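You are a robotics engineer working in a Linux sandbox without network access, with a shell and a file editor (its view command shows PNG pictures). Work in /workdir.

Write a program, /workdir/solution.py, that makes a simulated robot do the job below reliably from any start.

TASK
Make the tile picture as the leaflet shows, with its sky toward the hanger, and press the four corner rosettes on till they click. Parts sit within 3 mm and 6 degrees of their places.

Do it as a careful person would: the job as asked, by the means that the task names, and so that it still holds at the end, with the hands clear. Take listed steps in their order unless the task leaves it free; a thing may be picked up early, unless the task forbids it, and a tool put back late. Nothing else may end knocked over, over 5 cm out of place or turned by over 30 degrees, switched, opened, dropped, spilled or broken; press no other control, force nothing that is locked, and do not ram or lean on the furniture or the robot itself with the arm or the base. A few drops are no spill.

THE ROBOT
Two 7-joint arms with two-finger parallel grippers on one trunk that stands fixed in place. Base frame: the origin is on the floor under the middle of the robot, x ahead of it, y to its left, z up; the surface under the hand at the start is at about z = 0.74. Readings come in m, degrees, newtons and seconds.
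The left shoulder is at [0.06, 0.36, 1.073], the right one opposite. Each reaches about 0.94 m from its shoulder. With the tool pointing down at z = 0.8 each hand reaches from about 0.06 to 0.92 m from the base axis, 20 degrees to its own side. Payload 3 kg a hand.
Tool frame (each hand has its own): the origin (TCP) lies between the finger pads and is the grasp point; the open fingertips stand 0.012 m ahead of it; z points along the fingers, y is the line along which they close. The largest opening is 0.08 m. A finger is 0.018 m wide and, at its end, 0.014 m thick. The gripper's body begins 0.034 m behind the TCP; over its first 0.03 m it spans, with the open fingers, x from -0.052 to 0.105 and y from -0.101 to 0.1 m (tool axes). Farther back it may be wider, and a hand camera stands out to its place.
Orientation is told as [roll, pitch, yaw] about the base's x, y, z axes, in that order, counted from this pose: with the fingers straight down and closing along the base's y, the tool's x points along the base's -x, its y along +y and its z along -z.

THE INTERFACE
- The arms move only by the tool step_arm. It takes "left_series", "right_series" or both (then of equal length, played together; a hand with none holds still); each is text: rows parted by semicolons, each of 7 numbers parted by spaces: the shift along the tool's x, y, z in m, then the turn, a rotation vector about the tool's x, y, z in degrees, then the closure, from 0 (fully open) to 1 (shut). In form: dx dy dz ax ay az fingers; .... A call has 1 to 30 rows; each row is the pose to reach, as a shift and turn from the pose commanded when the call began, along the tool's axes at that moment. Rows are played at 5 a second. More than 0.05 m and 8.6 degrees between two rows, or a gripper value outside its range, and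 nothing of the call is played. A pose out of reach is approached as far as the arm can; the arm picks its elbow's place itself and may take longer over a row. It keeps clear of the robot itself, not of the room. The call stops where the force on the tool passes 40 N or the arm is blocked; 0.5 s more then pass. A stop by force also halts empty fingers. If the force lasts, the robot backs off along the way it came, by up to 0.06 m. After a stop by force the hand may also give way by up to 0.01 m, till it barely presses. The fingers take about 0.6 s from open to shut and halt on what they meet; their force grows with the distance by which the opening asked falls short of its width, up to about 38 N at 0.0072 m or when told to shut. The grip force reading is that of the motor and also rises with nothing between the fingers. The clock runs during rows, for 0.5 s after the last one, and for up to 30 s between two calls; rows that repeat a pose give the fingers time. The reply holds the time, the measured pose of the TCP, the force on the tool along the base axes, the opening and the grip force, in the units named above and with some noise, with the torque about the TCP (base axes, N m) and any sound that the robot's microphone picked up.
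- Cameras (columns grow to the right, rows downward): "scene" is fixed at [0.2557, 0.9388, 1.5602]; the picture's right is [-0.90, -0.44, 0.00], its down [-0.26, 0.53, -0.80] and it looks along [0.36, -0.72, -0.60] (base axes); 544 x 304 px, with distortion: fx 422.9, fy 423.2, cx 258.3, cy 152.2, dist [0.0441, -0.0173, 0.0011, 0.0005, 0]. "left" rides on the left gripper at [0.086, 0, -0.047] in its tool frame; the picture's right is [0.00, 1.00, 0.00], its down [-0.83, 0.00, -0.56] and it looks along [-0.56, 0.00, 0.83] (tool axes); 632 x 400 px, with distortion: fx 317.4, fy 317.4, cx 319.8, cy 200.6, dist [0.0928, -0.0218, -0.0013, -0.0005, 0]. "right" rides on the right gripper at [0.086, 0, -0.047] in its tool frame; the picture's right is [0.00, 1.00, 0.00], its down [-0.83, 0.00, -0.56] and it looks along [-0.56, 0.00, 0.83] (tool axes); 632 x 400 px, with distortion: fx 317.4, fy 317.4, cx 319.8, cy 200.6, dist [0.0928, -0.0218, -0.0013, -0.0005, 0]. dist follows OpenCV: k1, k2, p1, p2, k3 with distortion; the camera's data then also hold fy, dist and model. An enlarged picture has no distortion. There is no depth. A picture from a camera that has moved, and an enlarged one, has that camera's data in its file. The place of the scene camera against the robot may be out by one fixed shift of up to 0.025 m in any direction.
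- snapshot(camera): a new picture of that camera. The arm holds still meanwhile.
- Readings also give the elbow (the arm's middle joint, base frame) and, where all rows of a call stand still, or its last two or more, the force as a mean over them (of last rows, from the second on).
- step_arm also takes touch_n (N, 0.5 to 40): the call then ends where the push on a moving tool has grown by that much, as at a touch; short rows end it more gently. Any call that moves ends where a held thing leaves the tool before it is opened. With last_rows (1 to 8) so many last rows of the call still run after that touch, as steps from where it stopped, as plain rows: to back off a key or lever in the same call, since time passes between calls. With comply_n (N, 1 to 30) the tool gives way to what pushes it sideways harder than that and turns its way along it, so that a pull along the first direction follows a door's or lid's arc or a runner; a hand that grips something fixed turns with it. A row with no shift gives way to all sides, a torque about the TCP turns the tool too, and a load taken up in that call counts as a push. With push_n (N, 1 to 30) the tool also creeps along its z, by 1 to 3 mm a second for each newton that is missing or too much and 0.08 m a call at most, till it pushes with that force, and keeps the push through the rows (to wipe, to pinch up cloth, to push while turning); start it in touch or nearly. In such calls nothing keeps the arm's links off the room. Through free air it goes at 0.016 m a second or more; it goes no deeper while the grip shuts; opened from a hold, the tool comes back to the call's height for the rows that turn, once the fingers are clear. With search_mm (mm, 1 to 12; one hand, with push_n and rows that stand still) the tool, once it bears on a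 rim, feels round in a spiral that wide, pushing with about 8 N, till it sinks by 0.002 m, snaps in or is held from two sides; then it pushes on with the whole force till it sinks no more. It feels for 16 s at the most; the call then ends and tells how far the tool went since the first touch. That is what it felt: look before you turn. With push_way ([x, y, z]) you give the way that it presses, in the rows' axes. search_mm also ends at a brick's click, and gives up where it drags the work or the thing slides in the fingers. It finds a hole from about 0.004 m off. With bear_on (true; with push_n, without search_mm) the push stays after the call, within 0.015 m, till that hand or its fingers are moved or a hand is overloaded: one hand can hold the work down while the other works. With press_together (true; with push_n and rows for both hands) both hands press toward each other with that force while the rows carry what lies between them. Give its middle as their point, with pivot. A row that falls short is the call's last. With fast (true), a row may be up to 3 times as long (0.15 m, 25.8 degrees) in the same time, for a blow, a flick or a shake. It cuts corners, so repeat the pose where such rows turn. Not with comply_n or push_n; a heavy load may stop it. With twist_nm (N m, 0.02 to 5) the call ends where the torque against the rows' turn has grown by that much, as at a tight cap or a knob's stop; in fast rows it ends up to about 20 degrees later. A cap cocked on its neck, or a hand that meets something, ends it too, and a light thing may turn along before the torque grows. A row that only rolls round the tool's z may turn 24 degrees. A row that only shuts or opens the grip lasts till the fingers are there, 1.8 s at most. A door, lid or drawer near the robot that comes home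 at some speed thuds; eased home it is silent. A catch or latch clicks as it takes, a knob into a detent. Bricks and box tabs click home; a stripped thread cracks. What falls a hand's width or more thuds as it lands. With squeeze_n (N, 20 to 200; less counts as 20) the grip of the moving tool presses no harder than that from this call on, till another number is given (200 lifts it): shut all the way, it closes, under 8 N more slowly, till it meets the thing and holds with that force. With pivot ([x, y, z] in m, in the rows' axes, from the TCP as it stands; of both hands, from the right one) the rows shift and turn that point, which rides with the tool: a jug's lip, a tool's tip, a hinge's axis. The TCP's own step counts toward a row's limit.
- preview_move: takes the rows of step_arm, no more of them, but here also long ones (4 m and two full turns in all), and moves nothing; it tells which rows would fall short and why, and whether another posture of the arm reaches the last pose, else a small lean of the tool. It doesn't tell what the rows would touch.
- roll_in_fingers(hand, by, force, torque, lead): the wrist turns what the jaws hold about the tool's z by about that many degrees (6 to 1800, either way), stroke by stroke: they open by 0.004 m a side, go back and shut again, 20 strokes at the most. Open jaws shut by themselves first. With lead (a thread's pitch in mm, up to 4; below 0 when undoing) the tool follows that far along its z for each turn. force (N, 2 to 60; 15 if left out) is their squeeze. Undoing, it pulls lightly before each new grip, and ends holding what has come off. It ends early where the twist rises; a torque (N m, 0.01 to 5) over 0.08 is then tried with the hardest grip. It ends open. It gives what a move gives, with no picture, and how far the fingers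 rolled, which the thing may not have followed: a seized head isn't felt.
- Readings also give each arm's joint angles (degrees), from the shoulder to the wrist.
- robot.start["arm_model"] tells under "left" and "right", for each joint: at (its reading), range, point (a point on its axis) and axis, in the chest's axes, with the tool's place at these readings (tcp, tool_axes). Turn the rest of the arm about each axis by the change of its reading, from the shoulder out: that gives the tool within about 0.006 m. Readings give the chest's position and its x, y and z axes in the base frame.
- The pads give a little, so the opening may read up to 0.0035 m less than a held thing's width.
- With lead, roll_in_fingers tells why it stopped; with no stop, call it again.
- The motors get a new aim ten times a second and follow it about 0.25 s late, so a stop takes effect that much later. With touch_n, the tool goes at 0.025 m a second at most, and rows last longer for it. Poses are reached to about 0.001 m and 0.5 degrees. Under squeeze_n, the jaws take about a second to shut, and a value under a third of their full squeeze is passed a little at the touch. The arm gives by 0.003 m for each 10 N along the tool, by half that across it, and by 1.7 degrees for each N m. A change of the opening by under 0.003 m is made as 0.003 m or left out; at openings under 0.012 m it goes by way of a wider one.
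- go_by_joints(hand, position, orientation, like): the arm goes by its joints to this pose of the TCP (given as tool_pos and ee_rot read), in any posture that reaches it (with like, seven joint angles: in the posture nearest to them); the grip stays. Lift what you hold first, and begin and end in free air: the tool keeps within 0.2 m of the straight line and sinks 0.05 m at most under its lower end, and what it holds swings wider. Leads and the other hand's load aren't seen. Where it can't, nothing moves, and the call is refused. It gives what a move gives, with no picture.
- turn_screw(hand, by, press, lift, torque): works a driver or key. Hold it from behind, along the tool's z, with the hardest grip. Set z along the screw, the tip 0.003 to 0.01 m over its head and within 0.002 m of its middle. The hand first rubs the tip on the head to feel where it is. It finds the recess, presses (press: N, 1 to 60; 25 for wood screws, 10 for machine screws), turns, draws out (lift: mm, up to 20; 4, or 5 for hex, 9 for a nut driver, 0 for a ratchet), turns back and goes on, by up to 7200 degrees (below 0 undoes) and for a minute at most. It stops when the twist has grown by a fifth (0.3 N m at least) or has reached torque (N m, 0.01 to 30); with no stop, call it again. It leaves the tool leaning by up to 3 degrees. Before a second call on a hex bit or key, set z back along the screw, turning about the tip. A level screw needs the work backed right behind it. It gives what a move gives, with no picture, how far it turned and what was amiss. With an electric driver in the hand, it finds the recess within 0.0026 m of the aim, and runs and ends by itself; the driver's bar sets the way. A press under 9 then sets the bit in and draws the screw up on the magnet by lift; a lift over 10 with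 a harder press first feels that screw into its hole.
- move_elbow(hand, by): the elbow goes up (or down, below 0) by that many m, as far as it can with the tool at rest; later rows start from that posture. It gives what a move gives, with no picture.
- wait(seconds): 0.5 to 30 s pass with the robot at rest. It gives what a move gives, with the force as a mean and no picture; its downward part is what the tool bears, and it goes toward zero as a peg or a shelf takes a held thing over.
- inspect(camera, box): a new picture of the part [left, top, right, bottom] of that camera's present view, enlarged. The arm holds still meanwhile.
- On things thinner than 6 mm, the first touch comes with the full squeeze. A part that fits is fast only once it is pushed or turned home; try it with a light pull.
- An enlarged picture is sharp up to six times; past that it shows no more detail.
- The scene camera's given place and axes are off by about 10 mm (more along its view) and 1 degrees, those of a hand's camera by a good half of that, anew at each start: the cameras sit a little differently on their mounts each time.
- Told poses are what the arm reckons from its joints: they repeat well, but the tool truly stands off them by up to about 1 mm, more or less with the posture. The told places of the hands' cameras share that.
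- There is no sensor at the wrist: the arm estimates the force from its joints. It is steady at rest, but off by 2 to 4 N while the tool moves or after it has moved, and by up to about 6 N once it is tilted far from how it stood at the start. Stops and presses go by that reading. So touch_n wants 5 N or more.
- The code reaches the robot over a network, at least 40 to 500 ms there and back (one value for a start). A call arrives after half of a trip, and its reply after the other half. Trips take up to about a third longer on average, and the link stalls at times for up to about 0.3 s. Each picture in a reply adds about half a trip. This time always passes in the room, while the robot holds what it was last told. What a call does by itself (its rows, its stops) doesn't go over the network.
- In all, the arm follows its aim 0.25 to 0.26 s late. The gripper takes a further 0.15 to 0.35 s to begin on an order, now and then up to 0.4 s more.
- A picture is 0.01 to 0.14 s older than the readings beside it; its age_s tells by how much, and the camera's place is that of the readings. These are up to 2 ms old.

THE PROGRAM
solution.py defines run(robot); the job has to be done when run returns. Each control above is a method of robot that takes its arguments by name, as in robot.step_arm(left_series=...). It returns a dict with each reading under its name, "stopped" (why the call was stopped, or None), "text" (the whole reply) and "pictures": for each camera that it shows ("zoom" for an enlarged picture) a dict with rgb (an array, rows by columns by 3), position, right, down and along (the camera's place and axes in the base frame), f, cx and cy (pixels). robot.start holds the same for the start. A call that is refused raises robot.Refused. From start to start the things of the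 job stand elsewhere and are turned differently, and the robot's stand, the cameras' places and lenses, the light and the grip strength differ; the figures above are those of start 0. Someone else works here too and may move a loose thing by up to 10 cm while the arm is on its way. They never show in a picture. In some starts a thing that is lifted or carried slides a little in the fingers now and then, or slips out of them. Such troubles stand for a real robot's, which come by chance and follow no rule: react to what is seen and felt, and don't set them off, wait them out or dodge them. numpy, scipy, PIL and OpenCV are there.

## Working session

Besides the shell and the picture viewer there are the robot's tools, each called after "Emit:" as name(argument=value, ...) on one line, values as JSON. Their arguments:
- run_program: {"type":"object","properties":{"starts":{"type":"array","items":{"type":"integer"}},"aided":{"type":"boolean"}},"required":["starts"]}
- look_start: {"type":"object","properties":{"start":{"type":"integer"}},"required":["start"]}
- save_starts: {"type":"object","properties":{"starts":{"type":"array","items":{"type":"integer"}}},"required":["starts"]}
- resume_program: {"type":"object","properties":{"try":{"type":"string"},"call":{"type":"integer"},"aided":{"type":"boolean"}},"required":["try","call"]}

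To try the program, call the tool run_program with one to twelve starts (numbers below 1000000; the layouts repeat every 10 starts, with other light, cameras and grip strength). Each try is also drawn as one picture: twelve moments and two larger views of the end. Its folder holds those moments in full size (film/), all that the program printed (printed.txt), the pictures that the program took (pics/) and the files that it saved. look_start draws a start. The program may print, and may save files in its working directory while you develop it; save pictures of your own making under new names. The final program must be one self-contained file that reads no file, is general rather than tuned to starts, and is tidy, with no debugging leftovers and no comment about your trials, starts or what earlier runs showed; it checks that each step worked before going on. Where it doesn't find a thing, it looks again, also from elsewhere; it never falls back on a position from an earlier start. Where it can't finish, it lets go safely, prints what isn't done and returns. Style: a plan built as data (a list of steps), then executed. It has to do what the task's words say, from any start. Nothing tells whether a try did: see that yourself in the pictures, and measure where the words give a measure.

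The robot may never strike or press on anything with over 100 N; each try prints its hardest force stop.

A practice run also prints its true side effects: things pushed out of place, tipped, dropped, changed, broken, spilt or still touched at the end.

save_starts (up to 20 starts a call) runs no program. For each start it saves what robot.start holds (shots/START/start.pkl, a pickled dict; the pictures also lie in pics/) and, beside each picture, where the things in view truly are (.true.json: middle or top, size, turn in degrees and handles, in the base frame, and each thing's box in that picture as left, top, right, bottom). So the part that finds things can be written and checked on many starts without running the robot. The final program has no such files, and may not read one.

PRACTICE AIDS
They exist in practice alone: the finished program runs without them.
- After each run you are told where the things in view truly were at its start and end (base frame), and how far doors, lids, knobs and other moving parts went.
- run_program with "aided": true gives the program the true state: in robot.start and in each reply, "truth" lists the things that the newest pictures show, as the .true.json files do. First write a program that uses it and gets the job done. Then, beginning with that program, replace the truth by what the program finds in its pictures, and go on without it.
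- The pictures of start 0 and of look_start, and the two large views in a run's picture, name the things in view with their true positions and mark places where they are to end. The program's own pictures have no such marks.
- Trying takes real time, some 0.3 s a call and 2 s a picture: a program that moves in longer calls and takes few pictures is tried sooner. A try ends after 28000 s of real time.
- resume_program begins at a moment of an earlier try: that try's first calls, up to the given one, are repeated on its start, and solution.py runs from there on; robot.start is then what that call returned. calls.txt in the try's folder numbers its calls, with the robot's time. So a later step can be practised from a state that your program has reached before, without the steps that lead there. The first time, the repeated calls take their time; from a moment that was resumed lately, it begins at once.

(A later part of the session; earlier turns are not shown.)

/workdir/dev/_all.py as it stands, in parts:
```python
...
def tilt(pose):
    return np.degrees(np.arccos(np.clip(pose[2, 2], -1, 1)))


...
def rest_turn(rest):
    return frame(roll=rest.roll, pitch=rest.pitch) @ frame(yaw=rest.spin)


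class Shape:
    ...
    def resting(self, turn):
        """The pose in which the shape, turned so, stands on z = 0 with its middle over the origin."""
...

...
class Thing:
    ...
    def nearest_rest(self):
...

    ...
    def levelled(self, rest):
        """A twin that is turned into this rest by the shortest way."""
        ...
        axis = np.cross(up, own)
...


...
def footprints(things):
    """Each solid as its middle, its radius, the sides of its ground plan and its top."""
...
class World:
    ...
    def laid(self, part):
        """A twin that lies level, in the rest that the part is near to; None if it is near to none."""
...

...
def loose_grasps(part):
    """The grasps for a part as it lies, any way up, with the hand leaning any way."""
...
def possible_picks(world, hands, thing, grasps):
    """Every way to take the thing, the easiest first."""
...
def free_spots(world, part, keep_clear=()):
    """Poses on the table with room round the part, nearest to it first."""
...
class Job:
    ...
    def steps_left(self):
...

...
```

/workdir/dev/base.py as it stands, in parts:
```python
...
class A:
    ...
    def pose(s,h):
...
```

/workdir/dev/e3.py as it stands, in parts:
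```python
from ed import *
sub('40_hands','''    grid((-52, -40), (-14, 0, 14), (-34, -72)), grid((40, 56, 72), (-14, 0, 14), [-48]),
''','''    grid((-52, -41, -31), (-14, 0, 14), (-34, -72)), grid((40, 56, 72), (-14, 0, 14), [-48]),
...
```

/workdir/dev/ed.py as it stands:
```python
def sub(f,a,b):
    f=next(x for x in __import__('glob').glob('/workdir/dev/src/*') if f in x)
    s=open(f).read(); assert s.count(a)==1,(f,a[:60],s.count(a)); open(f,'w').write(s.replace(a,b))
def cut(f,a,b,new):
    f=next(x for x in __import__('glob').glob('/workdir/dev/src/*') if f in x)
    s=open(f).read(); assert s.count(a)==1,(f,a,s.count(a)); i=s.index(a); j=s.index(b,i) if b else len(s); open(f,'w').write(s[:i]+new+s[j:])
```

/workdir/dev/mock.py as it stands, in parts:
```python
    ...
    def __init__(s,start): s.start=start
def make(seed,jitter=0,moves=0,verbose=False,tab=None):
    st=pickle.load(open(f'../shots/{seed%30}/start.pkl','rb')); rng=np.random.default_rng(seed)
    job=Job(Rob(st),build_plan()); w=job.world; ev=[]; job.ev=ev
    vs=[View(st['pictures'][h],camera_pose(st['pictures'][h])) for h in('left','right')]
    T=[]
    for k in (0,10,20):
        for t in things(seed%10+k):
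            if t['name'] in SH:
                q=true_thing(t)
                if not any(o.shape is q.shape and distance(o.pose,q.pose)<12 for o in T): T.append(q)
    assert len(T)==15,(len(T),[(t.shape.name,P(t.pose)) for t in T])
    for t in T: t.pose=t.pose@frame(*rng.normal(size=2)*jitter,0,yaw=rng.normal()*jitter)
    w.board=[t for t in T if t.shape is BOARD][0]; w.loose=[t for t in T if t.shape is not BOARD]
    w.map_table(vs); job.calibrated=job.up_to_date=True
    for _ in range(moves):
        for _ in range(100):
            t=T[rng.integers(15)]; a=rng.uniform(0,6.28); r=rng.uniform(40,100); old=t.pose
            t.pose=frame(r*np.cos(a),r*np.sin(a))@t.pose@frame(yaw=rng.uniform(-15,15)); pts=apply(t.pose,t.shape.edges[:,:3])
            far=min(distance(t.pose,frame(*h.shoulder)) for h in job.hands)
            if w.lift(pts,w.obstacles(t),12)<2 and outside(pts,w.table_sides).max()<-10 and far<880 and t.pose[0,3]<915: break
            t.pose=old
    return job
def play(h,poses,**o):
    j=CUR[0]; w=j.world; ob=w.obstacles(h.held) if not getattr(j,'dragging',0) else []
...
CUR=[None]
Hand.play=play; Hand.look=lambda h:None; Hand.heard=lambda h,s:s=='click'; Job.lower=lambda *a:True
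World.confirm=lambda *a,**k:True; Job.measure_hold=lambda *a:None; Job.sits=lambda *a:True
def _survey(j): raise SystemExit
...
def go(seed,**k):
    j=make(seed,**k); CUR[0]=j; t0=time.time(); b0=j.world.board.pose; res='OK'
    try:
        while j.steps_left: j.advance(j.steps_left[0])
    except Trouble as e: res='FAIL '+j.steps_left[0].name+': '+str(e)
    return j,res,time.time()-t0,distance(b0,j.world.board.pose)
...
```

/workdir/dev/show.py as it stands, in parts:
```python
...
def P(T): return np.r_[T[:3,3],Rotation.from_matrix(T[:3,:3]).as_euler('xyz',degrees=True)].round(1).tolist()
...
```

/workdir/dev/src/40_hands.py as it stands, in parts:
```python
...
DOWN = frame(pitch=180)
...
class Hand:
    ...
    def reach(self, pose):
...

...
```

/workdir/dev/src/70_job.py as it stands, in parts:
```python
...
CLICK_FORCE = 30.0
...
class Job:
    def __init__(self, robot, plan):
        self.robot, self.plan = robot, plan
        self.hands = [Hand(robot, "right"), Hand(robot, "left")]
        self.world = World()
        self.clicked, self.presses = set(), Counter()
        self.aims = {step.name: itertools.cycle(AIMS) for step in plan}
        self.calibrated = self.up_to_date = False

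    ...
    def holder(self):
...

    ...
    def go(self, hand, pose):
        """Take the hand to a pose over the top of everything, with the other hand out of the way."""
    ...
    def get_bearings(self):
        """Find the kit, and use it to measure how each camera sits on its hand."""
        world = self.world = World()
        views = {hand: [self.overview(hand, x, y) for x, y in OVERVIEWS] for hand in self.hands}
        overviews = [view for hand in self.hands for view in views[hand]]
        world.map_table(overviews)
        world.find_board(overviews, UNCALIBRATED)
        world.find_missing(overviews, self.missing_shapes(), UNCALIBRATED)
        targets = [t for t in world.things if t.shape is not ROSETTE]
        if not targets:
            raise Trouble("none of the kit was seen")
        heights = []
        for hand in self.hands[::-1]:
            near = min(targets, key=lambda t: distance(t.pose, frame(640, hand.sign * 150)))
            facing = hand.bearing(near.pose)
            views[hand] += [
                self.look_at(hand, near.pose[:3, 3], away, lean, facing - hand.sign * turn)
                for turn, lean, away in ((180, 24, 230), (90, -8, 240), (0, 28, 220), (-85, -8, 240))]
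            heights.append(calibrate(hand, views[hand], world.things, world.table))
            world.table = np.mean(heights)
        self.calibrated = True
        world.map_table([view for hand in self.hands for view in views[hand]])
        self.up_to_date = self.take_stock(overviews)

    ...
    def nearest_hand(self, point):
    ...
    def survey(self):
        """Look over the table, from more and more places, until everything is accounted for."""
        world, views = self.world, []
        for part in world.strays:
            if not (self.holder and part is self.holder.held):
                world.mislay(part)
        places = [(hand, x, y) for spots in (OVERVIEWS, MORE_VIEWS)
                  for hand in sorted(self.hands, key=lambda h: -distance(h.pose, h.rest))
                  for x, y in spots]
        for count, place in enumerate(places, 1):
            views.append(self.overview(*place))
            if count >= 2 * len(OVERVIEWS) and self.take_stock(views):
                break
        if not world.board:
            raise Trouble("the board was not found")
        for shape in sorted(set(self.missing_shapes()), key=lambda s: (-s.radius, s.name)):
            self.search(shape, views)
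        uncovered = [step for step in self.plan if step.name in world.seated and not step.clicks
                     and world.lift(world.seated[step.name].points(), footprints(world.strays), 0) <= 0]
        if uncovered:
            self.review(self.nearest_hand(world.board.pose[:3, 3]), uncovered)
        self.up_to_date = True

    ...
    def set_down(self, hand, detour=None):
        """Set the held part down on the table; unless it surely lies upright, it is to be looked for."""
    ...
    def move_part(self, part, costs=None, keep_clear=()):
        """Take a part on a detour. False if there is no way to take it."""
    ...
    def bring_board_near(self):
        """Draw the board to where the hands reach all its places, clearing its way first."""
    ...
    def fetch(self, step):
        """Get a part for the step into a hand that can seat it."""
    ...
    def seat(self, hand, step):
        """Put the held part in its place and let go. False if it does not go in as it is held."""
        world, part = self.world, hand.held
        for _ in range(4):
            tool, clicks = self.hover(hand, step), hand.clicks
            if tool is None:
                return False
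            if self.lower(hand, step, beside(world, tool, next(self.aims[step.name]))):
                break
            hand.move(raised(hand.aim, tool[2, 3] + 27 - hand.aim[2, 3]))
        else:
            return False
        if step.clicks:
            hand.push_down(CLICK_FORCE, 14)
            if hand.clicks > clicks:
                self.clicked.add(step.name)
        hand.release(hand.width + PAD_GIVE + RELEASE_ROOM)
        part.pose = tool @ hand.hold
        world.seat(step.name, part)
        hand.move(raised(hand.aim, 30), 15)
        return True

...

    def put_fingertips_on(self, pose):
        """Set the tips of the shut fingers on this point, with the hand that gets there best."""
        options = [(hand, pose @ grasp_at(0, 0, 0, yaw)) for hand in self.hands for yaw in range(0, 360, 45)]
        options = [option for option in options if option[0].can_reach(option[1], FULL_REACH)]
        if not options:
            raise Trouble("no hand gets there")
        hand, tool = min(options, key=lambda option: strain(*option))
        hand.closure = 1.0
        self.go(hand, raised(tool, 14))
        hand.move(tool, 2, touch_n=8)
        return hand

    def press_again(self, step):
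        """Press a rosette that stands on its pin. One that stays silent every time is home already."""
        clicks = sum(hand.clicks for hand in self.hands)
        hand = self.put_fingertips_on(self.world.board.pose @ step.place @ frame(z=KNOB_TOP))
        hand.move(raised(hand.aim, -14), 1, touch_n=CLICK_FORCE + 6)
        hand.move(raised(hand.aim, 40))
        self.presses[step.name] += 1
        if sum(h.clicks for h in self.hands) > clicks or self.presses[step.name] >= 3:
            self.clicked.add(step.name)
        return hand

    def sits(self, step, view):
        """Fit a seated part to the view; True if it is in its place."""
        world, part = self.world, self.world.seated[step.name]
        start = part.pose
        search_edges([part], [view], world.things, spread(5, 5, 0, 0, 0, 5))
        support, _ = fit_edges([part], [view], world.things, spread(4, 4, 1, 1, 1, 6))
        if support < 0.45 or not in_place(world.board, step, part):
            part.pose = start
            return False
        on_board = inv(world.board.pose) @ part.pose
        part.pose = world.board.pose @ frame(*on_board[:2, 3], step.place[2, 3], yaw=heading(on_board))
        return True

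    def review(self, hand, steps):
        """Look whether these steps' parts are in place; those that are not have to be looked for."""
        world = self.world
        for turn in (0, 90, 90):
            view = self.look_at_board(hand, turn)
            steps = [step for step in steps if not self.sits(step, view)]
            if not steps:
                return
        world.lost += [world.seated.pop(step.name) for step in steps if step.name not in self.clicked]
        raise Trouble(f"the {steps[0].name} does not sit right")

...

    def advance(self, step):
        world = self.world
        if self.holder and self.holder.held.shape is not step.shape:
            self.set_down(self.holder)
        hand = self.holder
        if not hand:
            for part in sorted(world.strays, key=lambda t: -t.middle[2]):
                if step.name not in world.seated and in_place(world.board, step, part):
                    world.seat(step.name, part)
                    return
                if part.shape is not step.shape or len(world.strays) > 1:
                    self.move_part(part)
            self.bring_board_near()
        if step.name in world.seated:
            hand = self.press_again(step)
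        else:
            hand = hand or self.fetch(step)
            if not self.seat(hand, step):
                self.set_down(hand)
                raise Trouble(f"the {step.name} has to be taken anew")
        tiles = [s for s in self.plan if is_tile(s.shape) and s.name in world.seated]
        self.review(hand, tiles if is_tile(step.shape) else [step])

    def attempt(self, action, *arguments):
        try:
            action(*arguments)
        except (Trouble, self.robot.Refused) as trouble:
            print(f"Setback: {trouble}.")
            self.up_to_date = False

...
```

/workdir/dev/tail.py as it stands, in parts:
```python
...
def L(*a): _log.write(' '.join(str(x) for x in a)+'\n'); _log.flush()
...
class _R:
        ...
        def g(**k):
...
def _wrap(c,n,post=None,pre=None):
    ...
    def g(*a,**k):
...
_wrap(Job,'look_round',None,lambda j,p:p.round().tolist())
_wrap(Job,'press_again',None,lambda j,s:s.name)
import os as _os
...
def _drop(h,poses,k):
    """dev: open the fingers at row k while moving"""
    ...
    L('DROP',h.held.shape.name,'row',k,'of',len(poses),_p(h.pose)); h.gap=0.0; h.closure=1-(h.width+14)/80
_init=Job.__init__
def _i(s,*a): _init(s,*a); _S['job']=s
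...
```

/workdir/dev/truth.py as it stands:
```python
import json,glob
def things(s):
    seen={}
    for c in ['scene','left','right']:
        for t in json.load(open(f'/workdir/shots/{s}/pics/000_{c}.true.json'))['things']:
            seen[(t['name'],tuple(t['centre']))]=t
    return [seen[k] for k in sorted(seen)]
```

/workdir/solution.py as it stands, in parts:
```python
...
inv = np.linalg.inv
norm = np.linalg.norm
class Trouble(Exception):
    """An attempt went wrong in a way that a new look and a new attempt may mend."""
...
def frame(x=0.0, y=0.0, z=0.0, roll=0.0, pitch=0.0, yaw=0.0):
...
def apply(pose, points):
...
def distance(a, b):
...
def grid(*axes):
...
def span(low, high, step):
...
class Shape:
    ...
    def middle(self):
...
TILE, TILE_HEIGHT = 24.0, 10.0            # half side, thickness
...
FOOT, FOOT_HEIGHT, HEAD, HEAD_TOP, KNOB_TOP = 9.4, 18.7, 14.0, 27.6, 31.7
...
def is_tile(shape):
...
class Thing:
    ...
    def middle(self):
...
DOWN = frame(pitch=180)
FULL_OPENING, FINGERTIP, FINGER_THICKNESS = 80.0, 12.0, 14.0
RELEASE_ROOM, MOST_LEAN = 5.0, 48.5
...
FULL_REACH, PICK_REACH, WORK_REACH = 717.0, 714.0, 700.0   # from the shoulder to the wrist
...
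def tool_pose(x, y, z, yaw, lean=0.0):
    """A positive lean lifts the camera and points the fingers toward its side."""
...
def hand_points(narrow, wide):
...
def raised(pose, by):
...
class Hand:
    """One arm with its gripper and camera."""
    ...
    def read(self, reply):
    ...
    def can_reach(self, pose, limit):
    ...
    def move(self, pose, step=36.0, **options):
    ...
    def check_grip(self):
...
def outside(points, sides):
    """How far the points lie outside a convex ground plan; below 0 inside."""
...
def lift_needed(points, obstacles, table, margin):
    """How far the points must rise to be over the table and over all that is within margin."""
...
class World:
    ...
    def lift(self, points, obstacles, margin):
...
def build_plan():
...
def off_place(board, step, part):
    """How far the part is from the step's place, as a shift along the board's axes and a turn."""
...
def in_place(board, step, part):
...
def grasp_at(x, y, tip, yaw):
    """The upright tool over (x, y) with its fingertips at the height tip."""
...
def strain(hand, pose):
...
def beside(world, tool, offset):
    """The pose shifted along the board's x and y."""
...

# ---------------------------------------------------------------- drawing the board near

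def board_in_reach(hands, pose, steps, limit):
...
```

```bash
cd /workdir/dev; cat > e4.py <<'EOF'
from ed import *
sub('60_plan','''# ---------------------------------------------------------------- drawing the board near
''','''# ---------------------------------------------------------------- pushing and drawing

PUSHED_HOME = np.array([1.0, -0.8])     # off a tile's place: the middle of its play in the recess

Push = namedtuple("Push", "cost hand opening start end result")


def possible_push(world, hands, step, tile):
    """The best way for the fingers' sides to push a tile that lies near its place toward it, or None."""
    home = beside(world, world.board.pose @ step.place, PUSHED_HOME)
    shift, turn, lean = off_place(world.board, step, tile)
    miss = shift[:2] - PUSHED_HOME
    if tile.shape is not step.shape or not is_tile(tile.shape) or norm(miss) > 30 or abs(turn) > 25 or lean > 6:
        return None
    obstacles, pushes = world.obstacles(tile), []
    for yaw in range(0, 360, 90):
        side = home @ frame(yaw=yaw)
        out, aside, _ = apply(inv(side), tile.pose[:3, 3])
        corner = apply(inv(side), tile.points())[:, 0].max()
        if corner < TILE + 1.2 or out < -1:
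            continue
        result = side @ frame(y=aside, yaw=-yaw)
        for hand, opening, slide, tip, flip in itertools.product(
                hands, (0, 14, 20), (0, -5, 5, -9, 9), (3.5, 6.0), (0, 180)):
            start, end = (side @ grasp_at(x + FINGER_WIDTH / 2, aside + slide, tip, flip)
                          for x in (corner + 3.5, TILE))
            points = hand_points(opening, opening)
            if hand.can_reach(start, PICK_REACH) and all(
                    world.lift(apply(tool, points), obstacles, 1.2) < -0.8 for tool in (start, end)):
                cost = abs(slide) + tip + 0.1 * opening + strain(hand, start) - 10 * corner
                pushes.append(Push(cost, hand, opening, start, end, result))
    return min(pushes, key=lambda push: push.cost, default=None)

''')
sub('40_hands','''FULL_OPENING, FINGERTIP, FINGER_THICKNESS = 80.0, 12.0, 14.0''','''FULL_OPENING, FINGERTIP, FINGER_THICKNESS, FINGER_WIDTH = 80.0, 12.0, 14.0, 18.0''')
sub('70_job','''    def sits(self, step, view):''','''    def push_home(self, step, tile):
        """Push a tile that lies near its place into it. Returns the hand that did so, or None."""
        world, hand = self.world, None
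        for _ in range(2 if self.tries[step.name] < 3 else 0):
            push = possible_push(world, self.hands, step, tile)
            if push:
                hand = push.hand
                hand.closure = 1 - push.opening / FULL_OPENING
                self.go(hand, raised(push.start, 22))
                if not hand.move(push.start, 3, touch_n=10):
                    hand.move(push.end, 2, touch_n=9)
                    hand.move(push.start, 4)
                hand.move(raised(hand.aim, 35))
                tile.pose = push.result
        if hand:
            self.tries[step.name] += 1
            world.seat(step.name, tile)
        return hand

    def sits(self, step, view):''')
s=open('src/70_job.py').read().replace('self.presses','self.tries'); open('src/70_job.py','w').write(s)
cut('70_job','''    def advance(self, step):''','''    def attempt(self''','''    def deal_with_strays(self, step):
        """Leave or push a fallen part in the step's place, or clear the strays away. True if seated."""
        world = self.world
        for part in sorted(world.strays, key=lambda t: -t.middle[2]):
            if step.name not in world.seated:
                if in_place(world.board, step, part):
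                    world.seat(step.name, part)
                    return True
                if self.push_home(step, part):
                    return True
            if part.shape is not step.shape or len(world.strays) > 1:
                self.move_part(part)
        return False

    def advance(self, step):
        world = self.world
        if self.holder and self.holder.held.shape is not step.shape:
            self.set_down(self.holder)
        if self.holder or not self.deal_with_strays(step):
            if not self.holder:
                self.bring_board_near()
            if step.name in world.seated:
                self.press_again(step)
            elif not self.seat(self.holder or self.fetch(step), step):
                self.set_down(self.holder)
                raise Trouble(f"the {step.name} has to be taken anew")
        tiles = [s for s in self.plan if is_tile(s.shape) and s.name in world.seated]
        self.review(tiles if is_tile(step.shape) else [step])

''')
sub('70_job','''    def review(self, hand, steps):''','''    def review(self, steps):''')
sub('70_job','''        world = self.world
        for turn in (0, 90, 90):
''','''        world = self.world
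        hand = min(self.hands, key=lambda h: distance(h.pose, world.board.pose))
        if hand.held or distance(hand.pose, world.board.pose) > 150:
            hand = self.nearest_hand(world.board.pose[:3, 3])
        for turn in (0, 90, 90):
''')
sub('70_job','''self.review(self.nearest_hand(world.board.pose[:3, 3]), uncovered)''','''self.review(uncovered)''')
sub('70_job','''            self.clicked.add(step.name)
        return hand
''','''            self.clicked.add(step.name)
''')
sub('70_job','''Returns the hand that did so, or None."""
        world, hand = self.world, None''','''False if there is no way to."""
        world, hand = self.world, None''')
sub('70_job','''            world.seat(step.name, tile)
        return hand
''','''            world.seat(step.name, tile)
        return bool(hand)
''')
cut('70_job','''    def put_fingertips_on''','''        self.tries[step.name] += 1
        if sum''','''    def press_again(self, step):
        """Press a rosette with the tips of the shut fingers. One that stays silent is home already."""
        knob = self.world.board.pose @ step.place
        options = [(hand, knob @ grasp_at(0, 0, KNOB_TOP, yaw))
                   for hand in self.hands for yaw in range(0, 360, 45)]
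        hand, tool = min(options, key=lambda o: strain(*o) + 1000 * (not o[0].can_reach(o[1], FULL_REACH)))
        hand.closure, clicks = 1.0, hand.clicks
        self.go(hand, raised(tool, 14))
        hand.move(raised(tool, -12), 1, touch_n=CLICK_FORCE + 4)
        hand.move(raised(tool, 30))
''')
sub('70_job','''if sum(h.clicks for h in self.hands) > clicks or''','''if hand.clicks > clicks or''')
s=open('tail.py').read()
s=s.replace("_wrap(Job,'press_again'","_wrap(Job,'push_home',lambda r,j,s,t:r,lambda j,s,t:(s.name,[np.round(x,1).tolist() for x in off_place(j.world.board,s,t)]))\n_wrap(Job,'press_again'")
s=s.replace("_init=Job.__init__","""_RNG=np.random.default_rng(_START%100000); _S['p']=0.0; _S['drops']=0
_play=Hand.play
def _play2(h,poses,**o):
    if h.held and not o and _S.get('fresh') and len(poses)>5:
        _S['fresh']=0; sh=h.held.shape; p=_S['p'](sh) if callable(_S['p']) else _S['p']
        if _RNG.random()<p and _S['drops']<_S.get('most',4):
            n=len(poses); k=int(_RNG.integers(3,n+1)) if _RNG.random()<_S.get('early',0.5) else int(_RNG.integers(max(3,n-6),n+1))
            _S['drops']+=1; _drop(h,poses,k); h.check_grip()
    return _play(h,poses,**o)
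Hand.play=_play2
_init=Job.__init__""")
open('tail.py','w').write(s)
EOF
python3 e4.py; ./build.sh; cat >> ../solution.py <<'EOF'

def _test(robot):
    j=Job(robot,build_plan()); j.get_bearings(); w=j.world
    ob=w.obstacles()
    for l in (0,-20,-30,-48,36,48):
        best=None
        for h,x,y,yaw in ((h,*g) for h in j.hands for g in grid(span(520,820,20),span(-560,560,20),range(-180,180,30))):
            p=tool_pose(x,y,w.table+25,yaw,l); pts=apply(p,hand_points(0,0)); low=pts[pts[:,2]<pts[:,2].min()+22]
            if h.can_reach(p,700) and outside(low,w.table_sides).max()<-10 and lift_needed(apply(frame(z=w.table-pts[:,2].min()-14),pts),ob,-1e9,12)<0: best=x,y,yaw; break
        if not best: continue
        h.closure=1.0
        p=tool_pose(*best[:2],0,best[2],l); z=w.table-apply(p,hand_points(0,0))[:,2].min(); j.go(h,raised(p,z+30))
        h.move(raised(p,z-12),1,touch_n=6); L('TOUCH lean',l,h.side,'model',round(z-w.table,1),'got',round(h.pose[2,3]-w.table,1),h.reply[h.side+'_wrist_force'],h.reply[h.side+'_wrist_torque'])
        h.move(raised(h.aim,40))
def run(robot):
    try: _test(_R(robot))
    except Exception: L(_tb.format_exc()); print(_tb.format_exc()[-600:])
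EOF
```

```text
2234 ../solution.py
```

Emit:
run_program(starts=[0])

```text
start 0: the program ran to its end; ended at 208 s after 61 calls; force stops 0; side effects: none; picture: runs/019_start0/film.png
truly, at the start (base frame, m): backing board middle [0.718, -0.069, 0.751], turned 85.0 degrees; sun tile middle [0.865, 0.121, 0.745], turned -25.0 degrees; palm tile middle [0.702, 0.337, 0.745], turned -150.0 degrees; cloud tile middle [0.848, 0.269, 0.745], turned 88.0 degrees; boat tile middle [0.76, 0.082, 0.745], turned 179.0 degrees; trunk tile middle [0.799, 0.398, 0.745], turned 105.0 degrees; hut tile middle [0.699, 0.196, 0.745], turned -26.0 degrees; long frame rail middle [0.695, -0.288, 0.749], turned 93.0 degrees; long frame rail middle [0.602, -0.39, 0.749], turned -47.0 degrees; short frame rail middle [0.762, -0.315, 0.749], turned 81.0 degrees; short frame rail middle [0.846, -0.319, 0.749], turned -49.0 degrees; corner rosette middle [0.766, 0.249, 0.756], turned -117.0 degrees; corner rosette middle [0.582, -0.012, 0.756], turned -156.0 degrees; corner rosette middle [0.599, 0.275, 0.756], turned 87.0 degrees; corner rosette middle [0.857, -0.106, 0.756], turned -123.0 degrees
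truly, at the end (base frame, m): backing board middle [0.718, -0.069, 0.751], turned 85.0 degrees; sun tile middle [0.865, 0.121, 0.745], turned -25.0 degrees; palm tile middle [0.702, 0.337, 0.745], turned -150.0 degrees; cloud tile middle [0.848, 0.269, 0.745], turned 88.0 degrees; boat tile middle [0.76, 0.082, 0.745], turned 179.0 degrees; trunk tile middle [0.799, 0.398, 0.745], turned 105.0 degrees; hut tile middle [0.699, 0.196, 0.745], turned -26.0 degrees; long frame rail middle [0.695, -0.288, 0.749], turned 93.0 degrees; long frame rail middle [0.602, -0.39, 0.749], turned -47.0 degrees; short frame rail middle [0.762, -0.315, 0.749], turned 81.0 degrees; short frame rail middle [0.846, -0.319, 0.749], turned -49.0 degrees; corner rosette middle [0.766, 0.249, 0.756], turned -117.0 degrees; corner rosette middle [0.582, -0.012, 0.756], turned -156.0 degrees; corner rosette middle [0.599, 0.275, 0.756], turned 87.0 degrees
```

```bash
cd /workdir/runs/019_start0; grep -B1 "TOUCH" log.txt | cut -c1-300
```

```text
   #32 117.5 r 20 {'touch_n': 6} [540.1, -559.9, 752.5] [0.0, 0.0, -0.2] F [-0.7, 0.9, 0.1] gap 0.0 J [-15, 31, -5, 130, 9, 18, -29] ["stopped in row 15 (right hand): the force on the tool changed by as much as was asked; the commanded pose now lies on the row's line, as far along as the tool got"]
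TOUCH lean 0 right model 12.0 got 12.3 [-0.7, 0.9, 0.1] [-0.11, -0.28, -0.06]
--
   #37 134.5 r 20 {'touch_n': 6} [539.7, -280.2, 754.8] [0.0, -20.1, -179.9] F [-0.6, 0.5, -0.6] gap 0.0 J [-28, 40, 35, 121, -28, 48, -152] ["stopped in row 13 (right hand): the force on the tool changed by as much as was asked; the commanded pose now lies on the row's line, as far along as the too
TOUCH lean -20 right model 13.5 got 14.6 [-0.6, 0.5, -0.6] [-0.2, -0.13, 0.09]
--
   #41 146.1 r 20 {'touch_n': 6} [539.5, -220.0, 755.1] [0.0, -29.9, -180.0] F [-0.2, 0.9, 0.6] gap 0.0 J [-22, 47, 37, 111, -22, 62, -150] ["stopped in row 14 (right hand): the force on the tool changed by as much as was asked; the commanded pose now lies on the row's line, as far along as the tool
TOUCH lean -30 right model 14.6 got 14.9 [-0.2, 0.9, 0.6] [-0.14, 0.01, 0.11]
--
   #51 176.4 r 5 {'touch_n': 6} [519.6, -559.8, 777.5] [0.1, -47.6, -120.0] F [-1.7, 0.4, -2.1] gap 0.0 J [53, 67, -59, 124, 21, 43, 102] ["stopped in row 4 (right hand): the force on the tool changed by as much as was asked; the commanded pose now lies on the row's line, as far along as the tool go
TOUCH lean -48 right model 45.9 got 37.3 [-1.7, 0.4, -2.1] [-0.17, 0.05, 0.04]
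--
   #56 192.0 r 20 {'touch_n': 6} [540.8, -200.4, 755.2] [-0.5, 36.2, -0.5] F [0.4, 0.1, -0.2] gap 0.0 J [22, 42, -7, 104, 14, 69, 6] ["stopped in row 12 (right hand): the force on the tool changed by as much as was asked; the commanded pose now lies on the row's line, as far along as the tool got"]
TOUCH lean 36 right model 13.5 got 15.0 [0.4, 0.1, -0.2] [-0.15, 0.14, -0.04]
--
   #60 206.0 r 20 {'touch_n': 6} [560.0, -559.9, 755.0] [0.2, 48.2, -89.9] F [-0.3, -1.1, -0.7] gap 0.0 J [-16, 47, -19, 102, 54, 76, 21] ["stopped in row 14 (right hand): the force on the tool changed by as much as was asked; the commanded pose now lies on the row's line, as far along as the tool g
TOUCH lean 48 right model 15.9 got 14.8 [-0.3, -1.1, -0.7] [0.08, -0.07, 0.12]
```

```bash
cd /workdir/dev; python3 - <<'EOF'
s=open('mock.py').read()
s=s.replace("Hand.heard=lambda h,s:s=='click'; ","Hand.push_down=lambda h,*a:setattr(h,'clicks',h.clicks+1); ")
s=s.replace("Job.measure_hold=lambda *a:None","Job.measure_hold=lambda *a:True")
s=s.replace("def make(seed,jitter=0,moves=0,verbose=False,tab=None):","def make(seed,jitter=0,moves=0,verbose=False,tab=None,topple=0):")
s=s.replace("    return job\n","    job.rng=rng; job.topple=topple\n    return job\n")
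s=s.replace("""        while j.steps_left: j.advance(j.steps_left[0])
""","""        w=j.world; done=set(); n=0
        while j.steps_left:
            st=j.steps_left[0]
            if st.name not in done and len(st.shape.rests)>1 and j.rng.random()<j.topple:
                done.add(st.name); t=[t for t in w.loose if t.shape is st.shape][0]; rest=st.shape.rests[j.rng.integers(1,len(st.shape.rests))]
                if rest.pitch: rest=st.shape.rests[3]
                for _ in range(200):
                    a=j.rng.random(); c=a*t.pose[:2,3]+(1-a)*w.board.pose[:2,3]+j.rng.normal(size=2)*40
                    p=frame(*c,w.table,yaw=j.rng.uniform(0,360))@st.shape.resting(rest_turn(rest)); pts=apply(p,t.shape.edges[:,:3])
                    if lift_needed(pts,w.obstacles(t),-1e9,3)<0 and outside(pts,w.table_sides).max()<-10: t.pose=p; j.ev.append(f'[TOPPLE {rest.roll}]'); break
            try: j.advance(st)
            except Trouble as e:
                n+=1
                if 'looked at' not in str(e) or n>20: raise
                t=w.lost.pop(); t.pose=w.laid(t).pose if w.laid(t) else frame(*t.middle[:2],w.table)@t.shape.resting(t.levelled(t.nearest_rest()).pose); w.loose.append(t); j.ev.append(f'>{tilt(t.pose):.0f}')
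""")
open('mock.py','w').write(s)
EOF
export OMP_NUM_THREADS=1 OPENBLAS_NUM_THREADS=1; (timeout 550 python3 mock.py "range(10)" "dict(jitter=1,moves=2)" > m1.txt 2>&1 &); sleep 2; timeout 550 python3 mock.py "range(10)" "dict(jitter=1,topple=0.4)" > m2.txt 2>&1; cut -c1-420 m1.txt m2.txt
```

```text
0 OK 8s board 30mm 18 board:r sun:l/L18 sun:r palm:l cloud:l boat:l boat:r trunk:l hut:l long:r long:r short:r short:r roset:r roset:l roset:r/L18 roset:r roset:l
1 OK 10s board 42mm 20 board:r sun:l/L18 sun:l palm:r cloud:l cloud:r boat:l trunk:l hut:r long:r long:r short:r short:r/L18 short:r roset:l roset:l roset:r roset:l roset:l/L18 roset:r
2 OK 12s board 92mm 20 board:r sun:r palm:l/L6 palm:r cloud:l cloud:r boat:r trunk:r hut:l/L18 hut:r long:r long:r short:r short:r roset:r roset:r roset:l roset:r roset:l roset:r
3 OK 17s board 40mm 21 board:r sun:l sun:r palm:l/L12 palm:r cloud:l cloud:r boat:r trunk:l trunk:r hut:r long:r long:r short:r short:r roset:r roset:l roset:r roset:l roset:l roset:r
4 OK 14s board 20mm 22 board:r sun:l/L6 sun:r palm:r cloud:l cloud:r boat:r trunk:l trunk:r hut:l hut:r long:r long:r short:r short:r/L18 short:r roset:r roset:l roset:r/L30 roset:r roset:l/L36 roset:r
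5 OK 9s board 64mm 19 board:r sun:l/L24 sun:r palm:l cloud:l boat:l boat:r trunk:l hut:l long:r long:r short:r short:r roset:r roset:l roset:l roset:r roset:l/L24 roset:l
6 OK 12s board 106mm 20 board:r sun:l sun:r palm:l palm:r cloud:l/L18 cloud:r boat:l trunk:r hut:r long:r long:r short:r short:r roset:r roset:l roset:r roset:l roset:l/L18 roset:r
7 OK 19s board 118mm 24 long:r board:r sun:r palm:l palm:r cloud:l cloud:r boat:r trunk:l trunk:r hut:l hut:r long:r long:r long:r short:r short:r roset:l roset:l roset:r roset:l roset:r roset:l/L24 roset:r
8 OK 11s board 20mm 19 board:r sun:l palm:l/L18 palm:l cloud:l boat:l trunk:l hut:l long:r long:r short:r short:r short:l roset:l roset:l roset:l/L24 roset:l roset:l/L30 roset:l
9 OK 15s board 41mm 20 short:r/o10 board:l sun:l palm:l palm:r cloud:r cloud:r boat:l trunk:l hut:r long:r long:r short:r short:r roset:l roset:l roset:r roset:l roset:l/L6 roset:r
0 OK 16s board 30mm 26 board:r sun:l/L18 sun:r palm:l cloud:l boat:l boat:r trunk:l hut:l long:r [TOPPLE 90] long:r/L90 >90 long:r/L48 long:r short:r short:r [TOPPLE 161] roset:l/L131 >75 roset:l/L45 roset:r roset:l roset:r/L18 roset:r roset:l
1 OK 19s board 42mm 34 board:r sun:l/L18 sun:l palm:r cloud:l cloud:r boat:l trunk:l hut:r long:r long:r [TOPPLE -90] short:r/L90 >90 short:r/L48 short:r [TOPPLE 180] short:r/L180 >180 short:r/L138 >90 short:r/L45 >0 short:r roset:l roset:l/L18 roset:r [TOPPLE 161] roset:l/L131 >75 roset:l/L45 roset:l roset:l roset:r
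2 OK 13s board 92mm 37 board:r sun:r palm:l/L6 palm:r cloud:l cloud:r boat:r trunk:r hut:l/L18 hut:r [TOPPLE 90] long:r/L90 >90 long:r/L45 >0 long:r long:r short:r [TOPPLE -90] short:r/L90 >90 short:r/L48 >0 short:r roset:r roset:r [TOPPLE 75] roset:r/L75 >75 roset:r/L57 >0 roset:r [TOPPLE 75] roset:r/L75 >75 roset:l/L45 roset:r
3 OK 27s board 20mm 42 board:r sun:l/L6 sun:r palm:l/L12 palm:r cloud:l cloud:r boat:r trunk:l trunk:r hut:r long:r [TOPPLE -90] long:r/L90 >90 long:r/L90 >90 long:r/L48 long:r [TOPPLE 180] short:r/L138 >90 short:l/L48 short:r [TOPPLE -90] short:r/L90 >90 short:r/L90 >90 short:l/L48 short:r roset:r [TOPPLE 161] roset:l/L163/o10 >180 roset:l/L156 >75 roset:l/L45 roset:r roset:l roset:l roset:r
4 FAIL bottom left rosette: there is no way to take the rosette 9s board 20mm 25 board:r sun:l/L6 sun:r palm:r cloud:l cloud:r boat:r trunk:r hut:l hut:r long:r long:r [TOPPLE -90] short:r/L90 >90 short:r/L48 short:r short:r [TOPPLE 161] roset:l/L132/o10 >75 roset:r/L45 roset:r roset:l [TOPPLE 75]
5 OK 12s board 64mm 26 board:r sun:l/L24 sun:r palm:l cloud:l boat:l boat:r trunk:l hut:l long:r long:r [TOPPLE 90] short:r/L90 >90 short:r/L42 >0 short:r short:r roset:r [TOPPLE 75] roset:l/L45 roset:l roset:l roset:r roset:l/L24 roset:l
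6 OK 17s board 118mm 31 long:r board:r sun:l sun:r palm:l palm:r cloud:l/L18 cloud:r boat:l boat:r trunk:r hut:r [TOPPLE 90] long:r/L90 >90 long:l/L48 long:r long:r short:r short:r roset:r roset:l roset:r [TOPPLE 161] roset:l/L131 >75 roset:l/L45 roset:l [TOPPLE 75] roset:l/L45 roset:l
7 OK 29s board 118mm 52 long:r board:r sun:r palm:l palm:r cloud:l cloud:r boat:r trunk:l trunk:r hut:l hut:r [TOPPLE -90] long:r/L90 >90 long:r/L90 >90 long:r/L48 >0 long:r long:r [TOPPLE -90] short:r/L90 >90 short:r/L90 >90 short:r/L48 short:r [TOPPLE 180] short:r/L180 >180 short:r/L138 >90 short:r/L54 >0 short:r [TOPPLE 161] roset:l/L131 >75 roset:l/L45 roset:l roset:l roset:r roset:l roset:r [TOPPLE 180] roset:r/
8 FAIL bottom left rosette: there is no way to take the rosette 10s board 20mm 25 board:r sun:l palm:l/L18 palm:l cloud:l boat:l trunk:l hut:l long:r long:r [TOPPLE -90] short:r/L90 >90 short:l/L90 >90 short:r/L48 short:r short:l roset:l [TOPPLE 161] roset:l/L132/o10 >75 roset:l/L51 >0 roset:l
9 OK 17s board 41mm 30 short:r/o10 board:l sun:l palm:l palm:r cloud:r cloud:r boat:l trunk:l hut:r long:r [TOPPLE -90] long:l/L90/o10 >90 long:r/L48 long:r [TOPPLE -90] short:r/L90 >90 short:r/L48 short:r short:r roset:l roset:r roset:l [TOPPLE 161] roset:l/L132/o10 >75 roset:l/L45 roset:r
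```

```bash
cd /workdir/dev; export OMP_NUM_THREADS=1 OPENBLAS_NUM_THREADS=1; cat > t1.py <<'EOF'
from mock import *
for s in (4,8):
    j,res,t,d=go(s,jitter=1,topple=0.4); w=j.world
    for p in w.loose:
        G=loose_grasps(p); print(s,P(p.pose),'tilt',round(tilt(p.pose)),'on board',P(inv(w.board.pose)@p.pose)[:3],len(G),'reach',sum(h.can_reach(p.pose@g.pose,PICK_REACH) for g in G for h in j.hands),'picks',len(possible_picks(w,j.hands,p,G)),'spots',len(free_spots(w,p)))
EOF
python3 t1.py
```

```text
4 [898.6, -172.5, 749.2, 75.0, 0.0, 81.1] tilt 75 on board [-11.7, -178.8, 9.2] 228 reach 12 picks 0 spots 3000
4 [913.7, 141.3, 740.0, 0.0, 0.0, 65.3] tilt 0 on board [300.5, -213.9, 0.0] 532 reach 24 picks 6 spots 3000
8 [864.6, 12.9, 740.0, 0.0, 0.0, -2.6] tilt 0 on board [29.9, -171.2, 0.0] 532 reach 27 picks 0 spots 2934
8 [928.1, 425.9, 740.0, 0.0, 0.0, -117.6] tilt 0 on board [437.7, -79.9, 0.0] 532 reach 36 picks 12 spots 2934
```

```bash
cd /workdir/dev; export OMP_NUM_THREADS=1 OPENBLAS_NUM_THREADS=1; cat > t1.py <<'EOF'
from mock import *
for s in (4,8):
    j,res,t,d=go(s,jitter=1,topple=0.4); w=j.world
    print('leaflet',P(w.leaflet[0].pose),w.leaflet[0].shape.solids[0][[0,-1]].round(), 'local',apply(inv(w.leaflet[0].pose),w.loose[0].middle).round())
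    for p in w.loose[:1]:
        for g in loose_grasps(p):
            for h in j.hands:
                T=p.pose@g.pose
                if h.can_reach(T,PICK_REACH):
                    pts=apply(T,hand_points(g.width+2,g.width+6))
                    print(h.side,P(T@DOWN),round(h.reach(T)),'table %.0f leaflet %.0f rest %.0f'%(w.table-pts[:,2].min(),lift_needed(pts,footprints(w.leaflet),0,.8),lift_needed(pts,footprints([t for t in w.things if t is not p]),0,.8)))
EOF
python3 t1.py | cut -c1-200
```

```text
leaflet [991.9, 20.2, 740.0, 0.0, 0.0, 1.2] [[   0. -422.    0.]
 [ 260.   25.   25.]] local [ -84. -193.   13.]
right [915.5, -175.1, 759.8, -0.0, -48.0, -8.9] 706 table 26 leaflet -714 rest -714
right [916.0, -175.2, 760.4, 0.0, -42.0, -8.9] 709 table 14 leaflet -726 rest -726
right [915.8, -175.2, 760.1, 0.0, -45.0, -8.9] 707 table 20 leaflet -720 rest -720
right [915.5, -175.1, 762.3, -0.0, -48.0, -8.9] 705 table 24 leaflet -716 rest -716
right [916.0, -175.2, 762.9, 0.0, -42.0, -8.9] 709 table 12 leaflet -728 rest -728
right [915.8, -175.2, 762.6, 0.0, -45.0, -8.9] 707 table 18 leaflet -722 rest -722
right [915.5, -175.1, 759.8, -0.0, -48.0, -8.9] 706 table 26 leaflet -714 rest -714
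right [916.0, -175.2, 760.4, -0.0, -42.0, -8.9] 709 table 14 leaflet -726 rest -726
right [915.8, -175.2, 760.1, -0.0, -45.0, -8.9] 707 table 20 leaflet -720 rest -720
right [915.5, -175.1, 762.3, -0.0, -48.0, -8.9] 705 table 24 leaflet -716 rest -716
right [916.0, -175.2, 762.9, -0.0, -42.0, -8.9] 709 table 12 leaflet -728 rest -728
right [915.8, -175.2, 762.6, -0.0, -45.0, -8.9] 707 table 18 leaflet -722 rest -722
leaflet [928.4, -76.1, 740.0, 0.0, 0.0, -4.7] [[   0. -123.    0.]
 [ 260.  347.   25.]] local [-71.  84.  14.]
left [862.2, 17.5, 767.8, -0.0, -48.0, -62.6] 713 table 18 leaflet -34 rest -7
left [862.2, 17.5, 770.3, -0.0, -48.0, -62.6] 712 table 16 leaflet -36 rest -9
left [860.2, 15.7, 767.8, -0.0, -48.0, -32.6] 698 table 18 leaflet -722 rest 49
left [860.7, 15.4, 768.4, 0.0, -42.0, -32.6] 701 table 6 leaflet -734 rest 37
left [861.1, 15.1, 768.8, -0.0, -36.0, -32.6] 706 table -5 leaflet -745 rest 25
left [860.4, 15.6, 768.1, 0.0, -45.0, -32.6] 699 table 12 leaflet -728 rest 43
left [860.2, 15.7, 770.3, -0.0, -48.0, -32.6] 698 table 16 leaflet -724 rest 46
left [860.7, 15.4, 770.9, 0.0, -42.0, -32.6] 700 table 4 leaflet -736 rest 35
left [861.1, 15.1, 771.3, -0.0, -36.0, -32.6] 705 table -7 leaflet -747 rest 22
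left [861.7, 14.8, 771.7, -0.0, -30.0, -32.6] 714 table -17 leaflet -757 rest 10
left [860.4, 15.6, 770.6, 0.0, -45.0, -32.6] 698 table 10 leaflet -730 rest 41
right [859.4, 13.1, 767.8, 0.0, -48.0, -2.6] 713 table 18 leaflet -722 rest 49
left [859.4, 13.1, 767.8, 0.0, -48.0, -2.6] 700 table 18 leaflet -722 rest 49
left [859.9, 13.1, 768.4, 0.0, -42.0, -2.6] 704 table 6 leaflet -734 rest 37
left [860.5, 13.1, 768.8, -0.0, -36.0, -2.6] 710 table -5 leaflet -745 rest 25
left [859.7, 13.1, 768.1, 0.0, -45.0, -2.6] 702 table 12 leaflet -728 rest 43
right [859.4, 13.1, 770.3, 0.0, -48.0, -2.6] 712 table 16 leaflet -724 rest 46
left [859.4, 13.1, 770.3, 0.0, -48.0, -2.6] 699 table 16 leaflet -724 rest 46
left [859.9, 13.1, 770.9, 0.0, -42.0, -2.6] 703 table 4 leaflet -736 rest 35
left [860.5, 13.1, 771.3, -0.0, -36.0, -2.6] 709 table -7 leaflet -747 rest 22
left [859.7, 13.1, 770.6, 0.0, -45.0, -2.6] 701 table 10 leaflet -730 rest 41
right [860.0, 10.5, 767.8, 0.0, -48.0, 27.4] 708 table 18 leaflet -722 rest -3
right [860.4, 10.8, 768.4, 0.0, -42.0, 27.4] 710 table 6 leaflet -734 rest -8
right [860.2, 10.6, 768.1, -0.0, -45.0, 27.4] 709 table 12 leaflet -728 rest -6
right [860.0, 10.5, 770.3, 0.0, -48.0, 27.4] 707 table 16 leaflet -724 rest -6
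right [860.4, 10.8, 770.9, 0.0, -42.0, 27.4] 709 table 4 leaflet -736 rest -11
right [860.2, 10.6, 770.6, -0.0, -45.0, 27.4] 708 table 10 leaflet -730 rest -8
```

```bash
cd /workdir/runs/017_start0; ls; wc -l log.txt printed.txt; head -c 5000 log.txt; cd ..; grep -h "< take" 01[456]*/log.txt | awk -F'[][]' '{split($2,a,","); if (a[5]>19||a[5]<-19) print}' | head -20; python3 - <<'EOF'
import pickle
s=pickle.load(open('/workdir/shots/0/start.pkl','rb')); m=s['arm_model']['right']
for k,v in m.items(): print(k,v)
EOF
```

```text
calls.txt
film
film.png
log.txt
pics
prev.pkl
printed.txt
solution.py
0 log.txt
0 printed.txt
0 total
< take ('sun tile', 'left', [-0.0, -2.8, 16.0, 0.0, -26.0, 90.0], 47.0) 1.4s
< take ('short rail', 'right', [2.0, -1.5, 20.3, 0.0, -21.0, 180.0], 22.2) 1.6s
< take ('rosette', 'left', [-2.0, -1.1, 29.6, 0.0, -21.0, 30.0], 27.400000000000002) 0.9s
< take ('rosette', 'right', [-2.9, 1.7, 29.2, 0.0, 28.0, 150.0], 27.400000000000002) 1.1s
< take ('rosette', 'left', [3.5, 0.0, 28.4, 0.0, 33.0, 0.0], 27.400000000000002) 1.3s
< take ('rosette', 'left', [1.9, -3.3, 27.9, -0.0, 33.0, -60.0], 27.5) 1.3s
< take ('rosette', 'left', [3.3, 1.9, 29.0, 0.0, 28.0, 30.0], 27.5) 1.1s
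< take ('sun tile', 'left', [-0.0, -2.5, 15.8, 0.0, -26.0, 90.0], 47.300000000000004) 1.5s
< take ('short rail', 'right', [2.4, -1.5, 18.3, 0.0, -21.0, 180.0], 22.700000000000003) 1.7s
< take ('sun tile', 'left', [-15.9, 0.0, 15.8, 0.0, -26.0, 0.0], 47.199999999999996) 1.5s
< take ('rosette', 'right', [3.0, -1.7, 28.6, 0.0, 28.0, -30.0], 27.599999999999998) 1.5s
< take ('rosette', 'left', [3.3, 1.9, 28.0, 0.0, 33.0, 30.0], 27.5) 1.2s
< take ('cloud tile', 'left', [2.3, -0.0, 15.8, 0.0, -21.0, 180.0], 47.4) 1.6s
< take ('rosette', 'left', [1.9, 3.3, 28.5, 0.0, 33.0, 60.0], 27.400000000000002) 1.6s
< take ('rosette', 'left', [1.4, -2.5, 29.3, -0.0, -26.0, 120.0], 27.5) 1.5s
< take ('sun tile', 'left', [-0.0, -3.1, 15.7, 0.0, -26.0, 90.0], 47.1) 1.5s
< take ('hut tile', 'left', [-0.0, -2.1, 15.4, 0.0, -21.0, 90.0], 47.199999999999996) 2.1s
< take ('sun tile', 'left', [-3.8, 0.0, 15.3, 0.0, 33.0, 180.0], 46.9) 1.7s
< take ('rosette', 'left', [1.5, -2.7, 29.4, 0.0, -21.0, 120.0], 27.400000000000002) 1.5s
< take ('sun tile', 'left', [-3.8, 0.0, 16.1, 0.0, 33.0, 180.0], 47.4) 1.4s
at [6.25, 6.44, 4.89, 113.24, -0.64, 60.3, 11.37]
range [[-164.0, 164.0], [-99.0, 99.0], [-164.0, 164.0], [6.0, 174.0], [-164.0, 164.0], [-33.0, 179.0], [-209.0, 119.0]]
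point [[0.06, -0.36, 0.0], [0.06, -0.36, 0.0], [0.0952, -0.3561, 0.314], [0.1757, -0.3403, 0.3048], [0.543, -0.267, 0.1865], [0.543, -0.267, 0.1865], [0.6293, -0.2496, 0.0796]]
axis [[0.0, 0.0, 1.0], [-0.1088, 0.9941, 0.0], [0.1115, 0.0122, 0.9937], [-0.1926, 0.9812, 0.0096], [0.8518, 0.172, -0.4947], [-0.198, 0.9802, -0.0001], [0.0008, 0.0001, -1.0]]
slides [False, False, False, False, False, False, False]
tcp [0.6294, -0.2496, -0.0204]
tool_axes [[-1.0, -0.0009, -0.0008], [-0.0009, 1.0, 0.0001], [0.0008, 0.0001, -1.0]]
```

```bash
cd /workdir/runs/017_start0; tail -32 solution.py | head -30; python3 - <<'EOF'
import pickle
d=pickle.load(open('prev.pkl','rb')); print(len(d)); print(d[0]); print([x for x in d if 'short' in str(x[-1])][:2])
EOF
```

```text
_wrap(Job,'set_down',None,lambda j,h,p:_p(p))
_wrap(Job,'seat',None,lambda j,h,s:h.side)
def _drop(h,poses,k):
    """dev: open the fingers at row k while moving"""
    if k>16: h.play(poses[:k-12]); poses=poses[k-12:]; k=12
    part=poses[:k+3]; part+= [part[-1]]*(k+3-len(part))
    rows=[np.r_[t[:3]/1000,np.degrees(t[3:]),1.0 if i<k-1 else 1-(h.width+14)/80] for i,t in enumerate(to_twist(inv(h.aim)@p) for p in part)]
    h.read(h.robot.step_arm(**{h.side+'_series':';'.join(' '.join('%.5f'%v for v in r) for r in rows)})); h.aim=h.pose
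    L('DROP',h.held.shape.name,'row',k,'of',len(poses),_p(h.pose)); h.gap=0.0; h.closure=1-(h.width+14)/80
_init=Job.__init__
def _i(s,*a): _init(s,*a); _S['job']=s
Job.__init__=_i
_run=run
def run(robot):
    t0=_tm.time()
    try: _run(_R(robot))
    except Exception: L(_tb.format_exc()); print(_tb.format_exc()[-600:])
    print('real %.0f s, cpu %.0f s'%(_tm.time()-t0,_tm.process_time()),'left:',[s.name for s in _S['job'].steps_left])
def run(robot):
    j=Job(robot,build_plan()); rng=np.random.default_rng(0); out=[]
    for h in j.hands:
        j.travel(h,h.rest)
    h=j.hands[1]; h.move(tool_pose(640,250,900,0)); n=0
    while n<260:
        lean=rng.choice([-48,-33,42,48]); p=tool_pose(rng.uniform(520,820),rng.uniform(-100,520),rng.choice([760,830,880]) ,rng.uniform(-180,180),lean)
        if not h.can_reach(p,WORK_REACH): continue
        n+=1; poses=h.path(h.aim,p); poses=poses[len(poses)%2-1 if len(poses)>30 else 0::2 if len(poses)>30 else 1][-30:]
        rows=[np.r_[t[:3]/1000,np.degrees(t[3:]),0] for t in (to_twist(inv(h.aim)@q) for q in poses)]
        try: r=robot.preview_move(left_series=';'.join(' '.join('%.5f'%v for v in x) for x in rows)); tx=r['text']
        except robot.Refused as e: tx='REF '+str(e)
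260
(array([[ 6.65525884e-01,  1.03659651e-01,  7.39141376e-01,
         6.00936014e+02],
       [ 6.93618448e-02, -9.94612828e-01,  7.70341329e-02,
        -7.45964152e+01],
       [ 7.43144825e-01,  0.00000000e+00, -6.69130606e-01,
         8.30000000e+02],
       [ 0.00000000e+00,  0.00000000e+00,  0.00000000e+00,
         1.00000000e+00]]), np.int64(48), np.float64(531.3616037004354), np.float64(-90.26467733949022), np.float64(-38.78537387023932), 27, 'every row is in reach')
[(array([[ 8.29515603e-01, -1.47353070e-01, -5.38693732e-01,
         6.48932218e+02],
       [-1.23580683e-01, -9.89083956e-01,  8.02542338e-02,
         2.03086719e+02],
       [-5.44639035e-01, -6.93889390e-18, -8.38670568e-01,
         8.30000000e+02],
       [ 0.00000000e+00,  0.00000000e+00,  0.00000000e+00,
         1.00000000e+00]]), np.int64(-33), np.float64(648.0677272396678), np.float64(-128.5453541861982), np.float64(-14.928209916825816), 28, 'left hand would fall short: row 27, 28 (row 27: joint 2, 7 at its end (1 is at the shoulder); short by 0.002 m and 36.0 degrees; another posture of the arm reaches the last pose)'), (array([[ 5.65541107e-01, -5.34469246e-01, -6.28097031e-01,
         5.70115879e+02],
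       [-3.57629731e-01, -8.45187923e-01,  3.97188055e-01,
         1.45245509e+02],
       [-7.43144825e-01,  0.00000000e+00, -6.69130606e-01,
         8.80000000e+02],
       [ 0.00000000e+00,  0.00000000e+00,  0.00000000e+00,
         1.00000000e+00]]), np.int64(-48), np.float64(646.3515337581815), np.float64(-144.46770093140464), np.float64(-22.840223230815624), 1, 'left hand would fall short: row 1 (row 1: joint 2, 7 at its end (1 is at the shoulder); short by 0.009 m and 10.0 degrees; another posture of the arm reaches the last pose)')]
```

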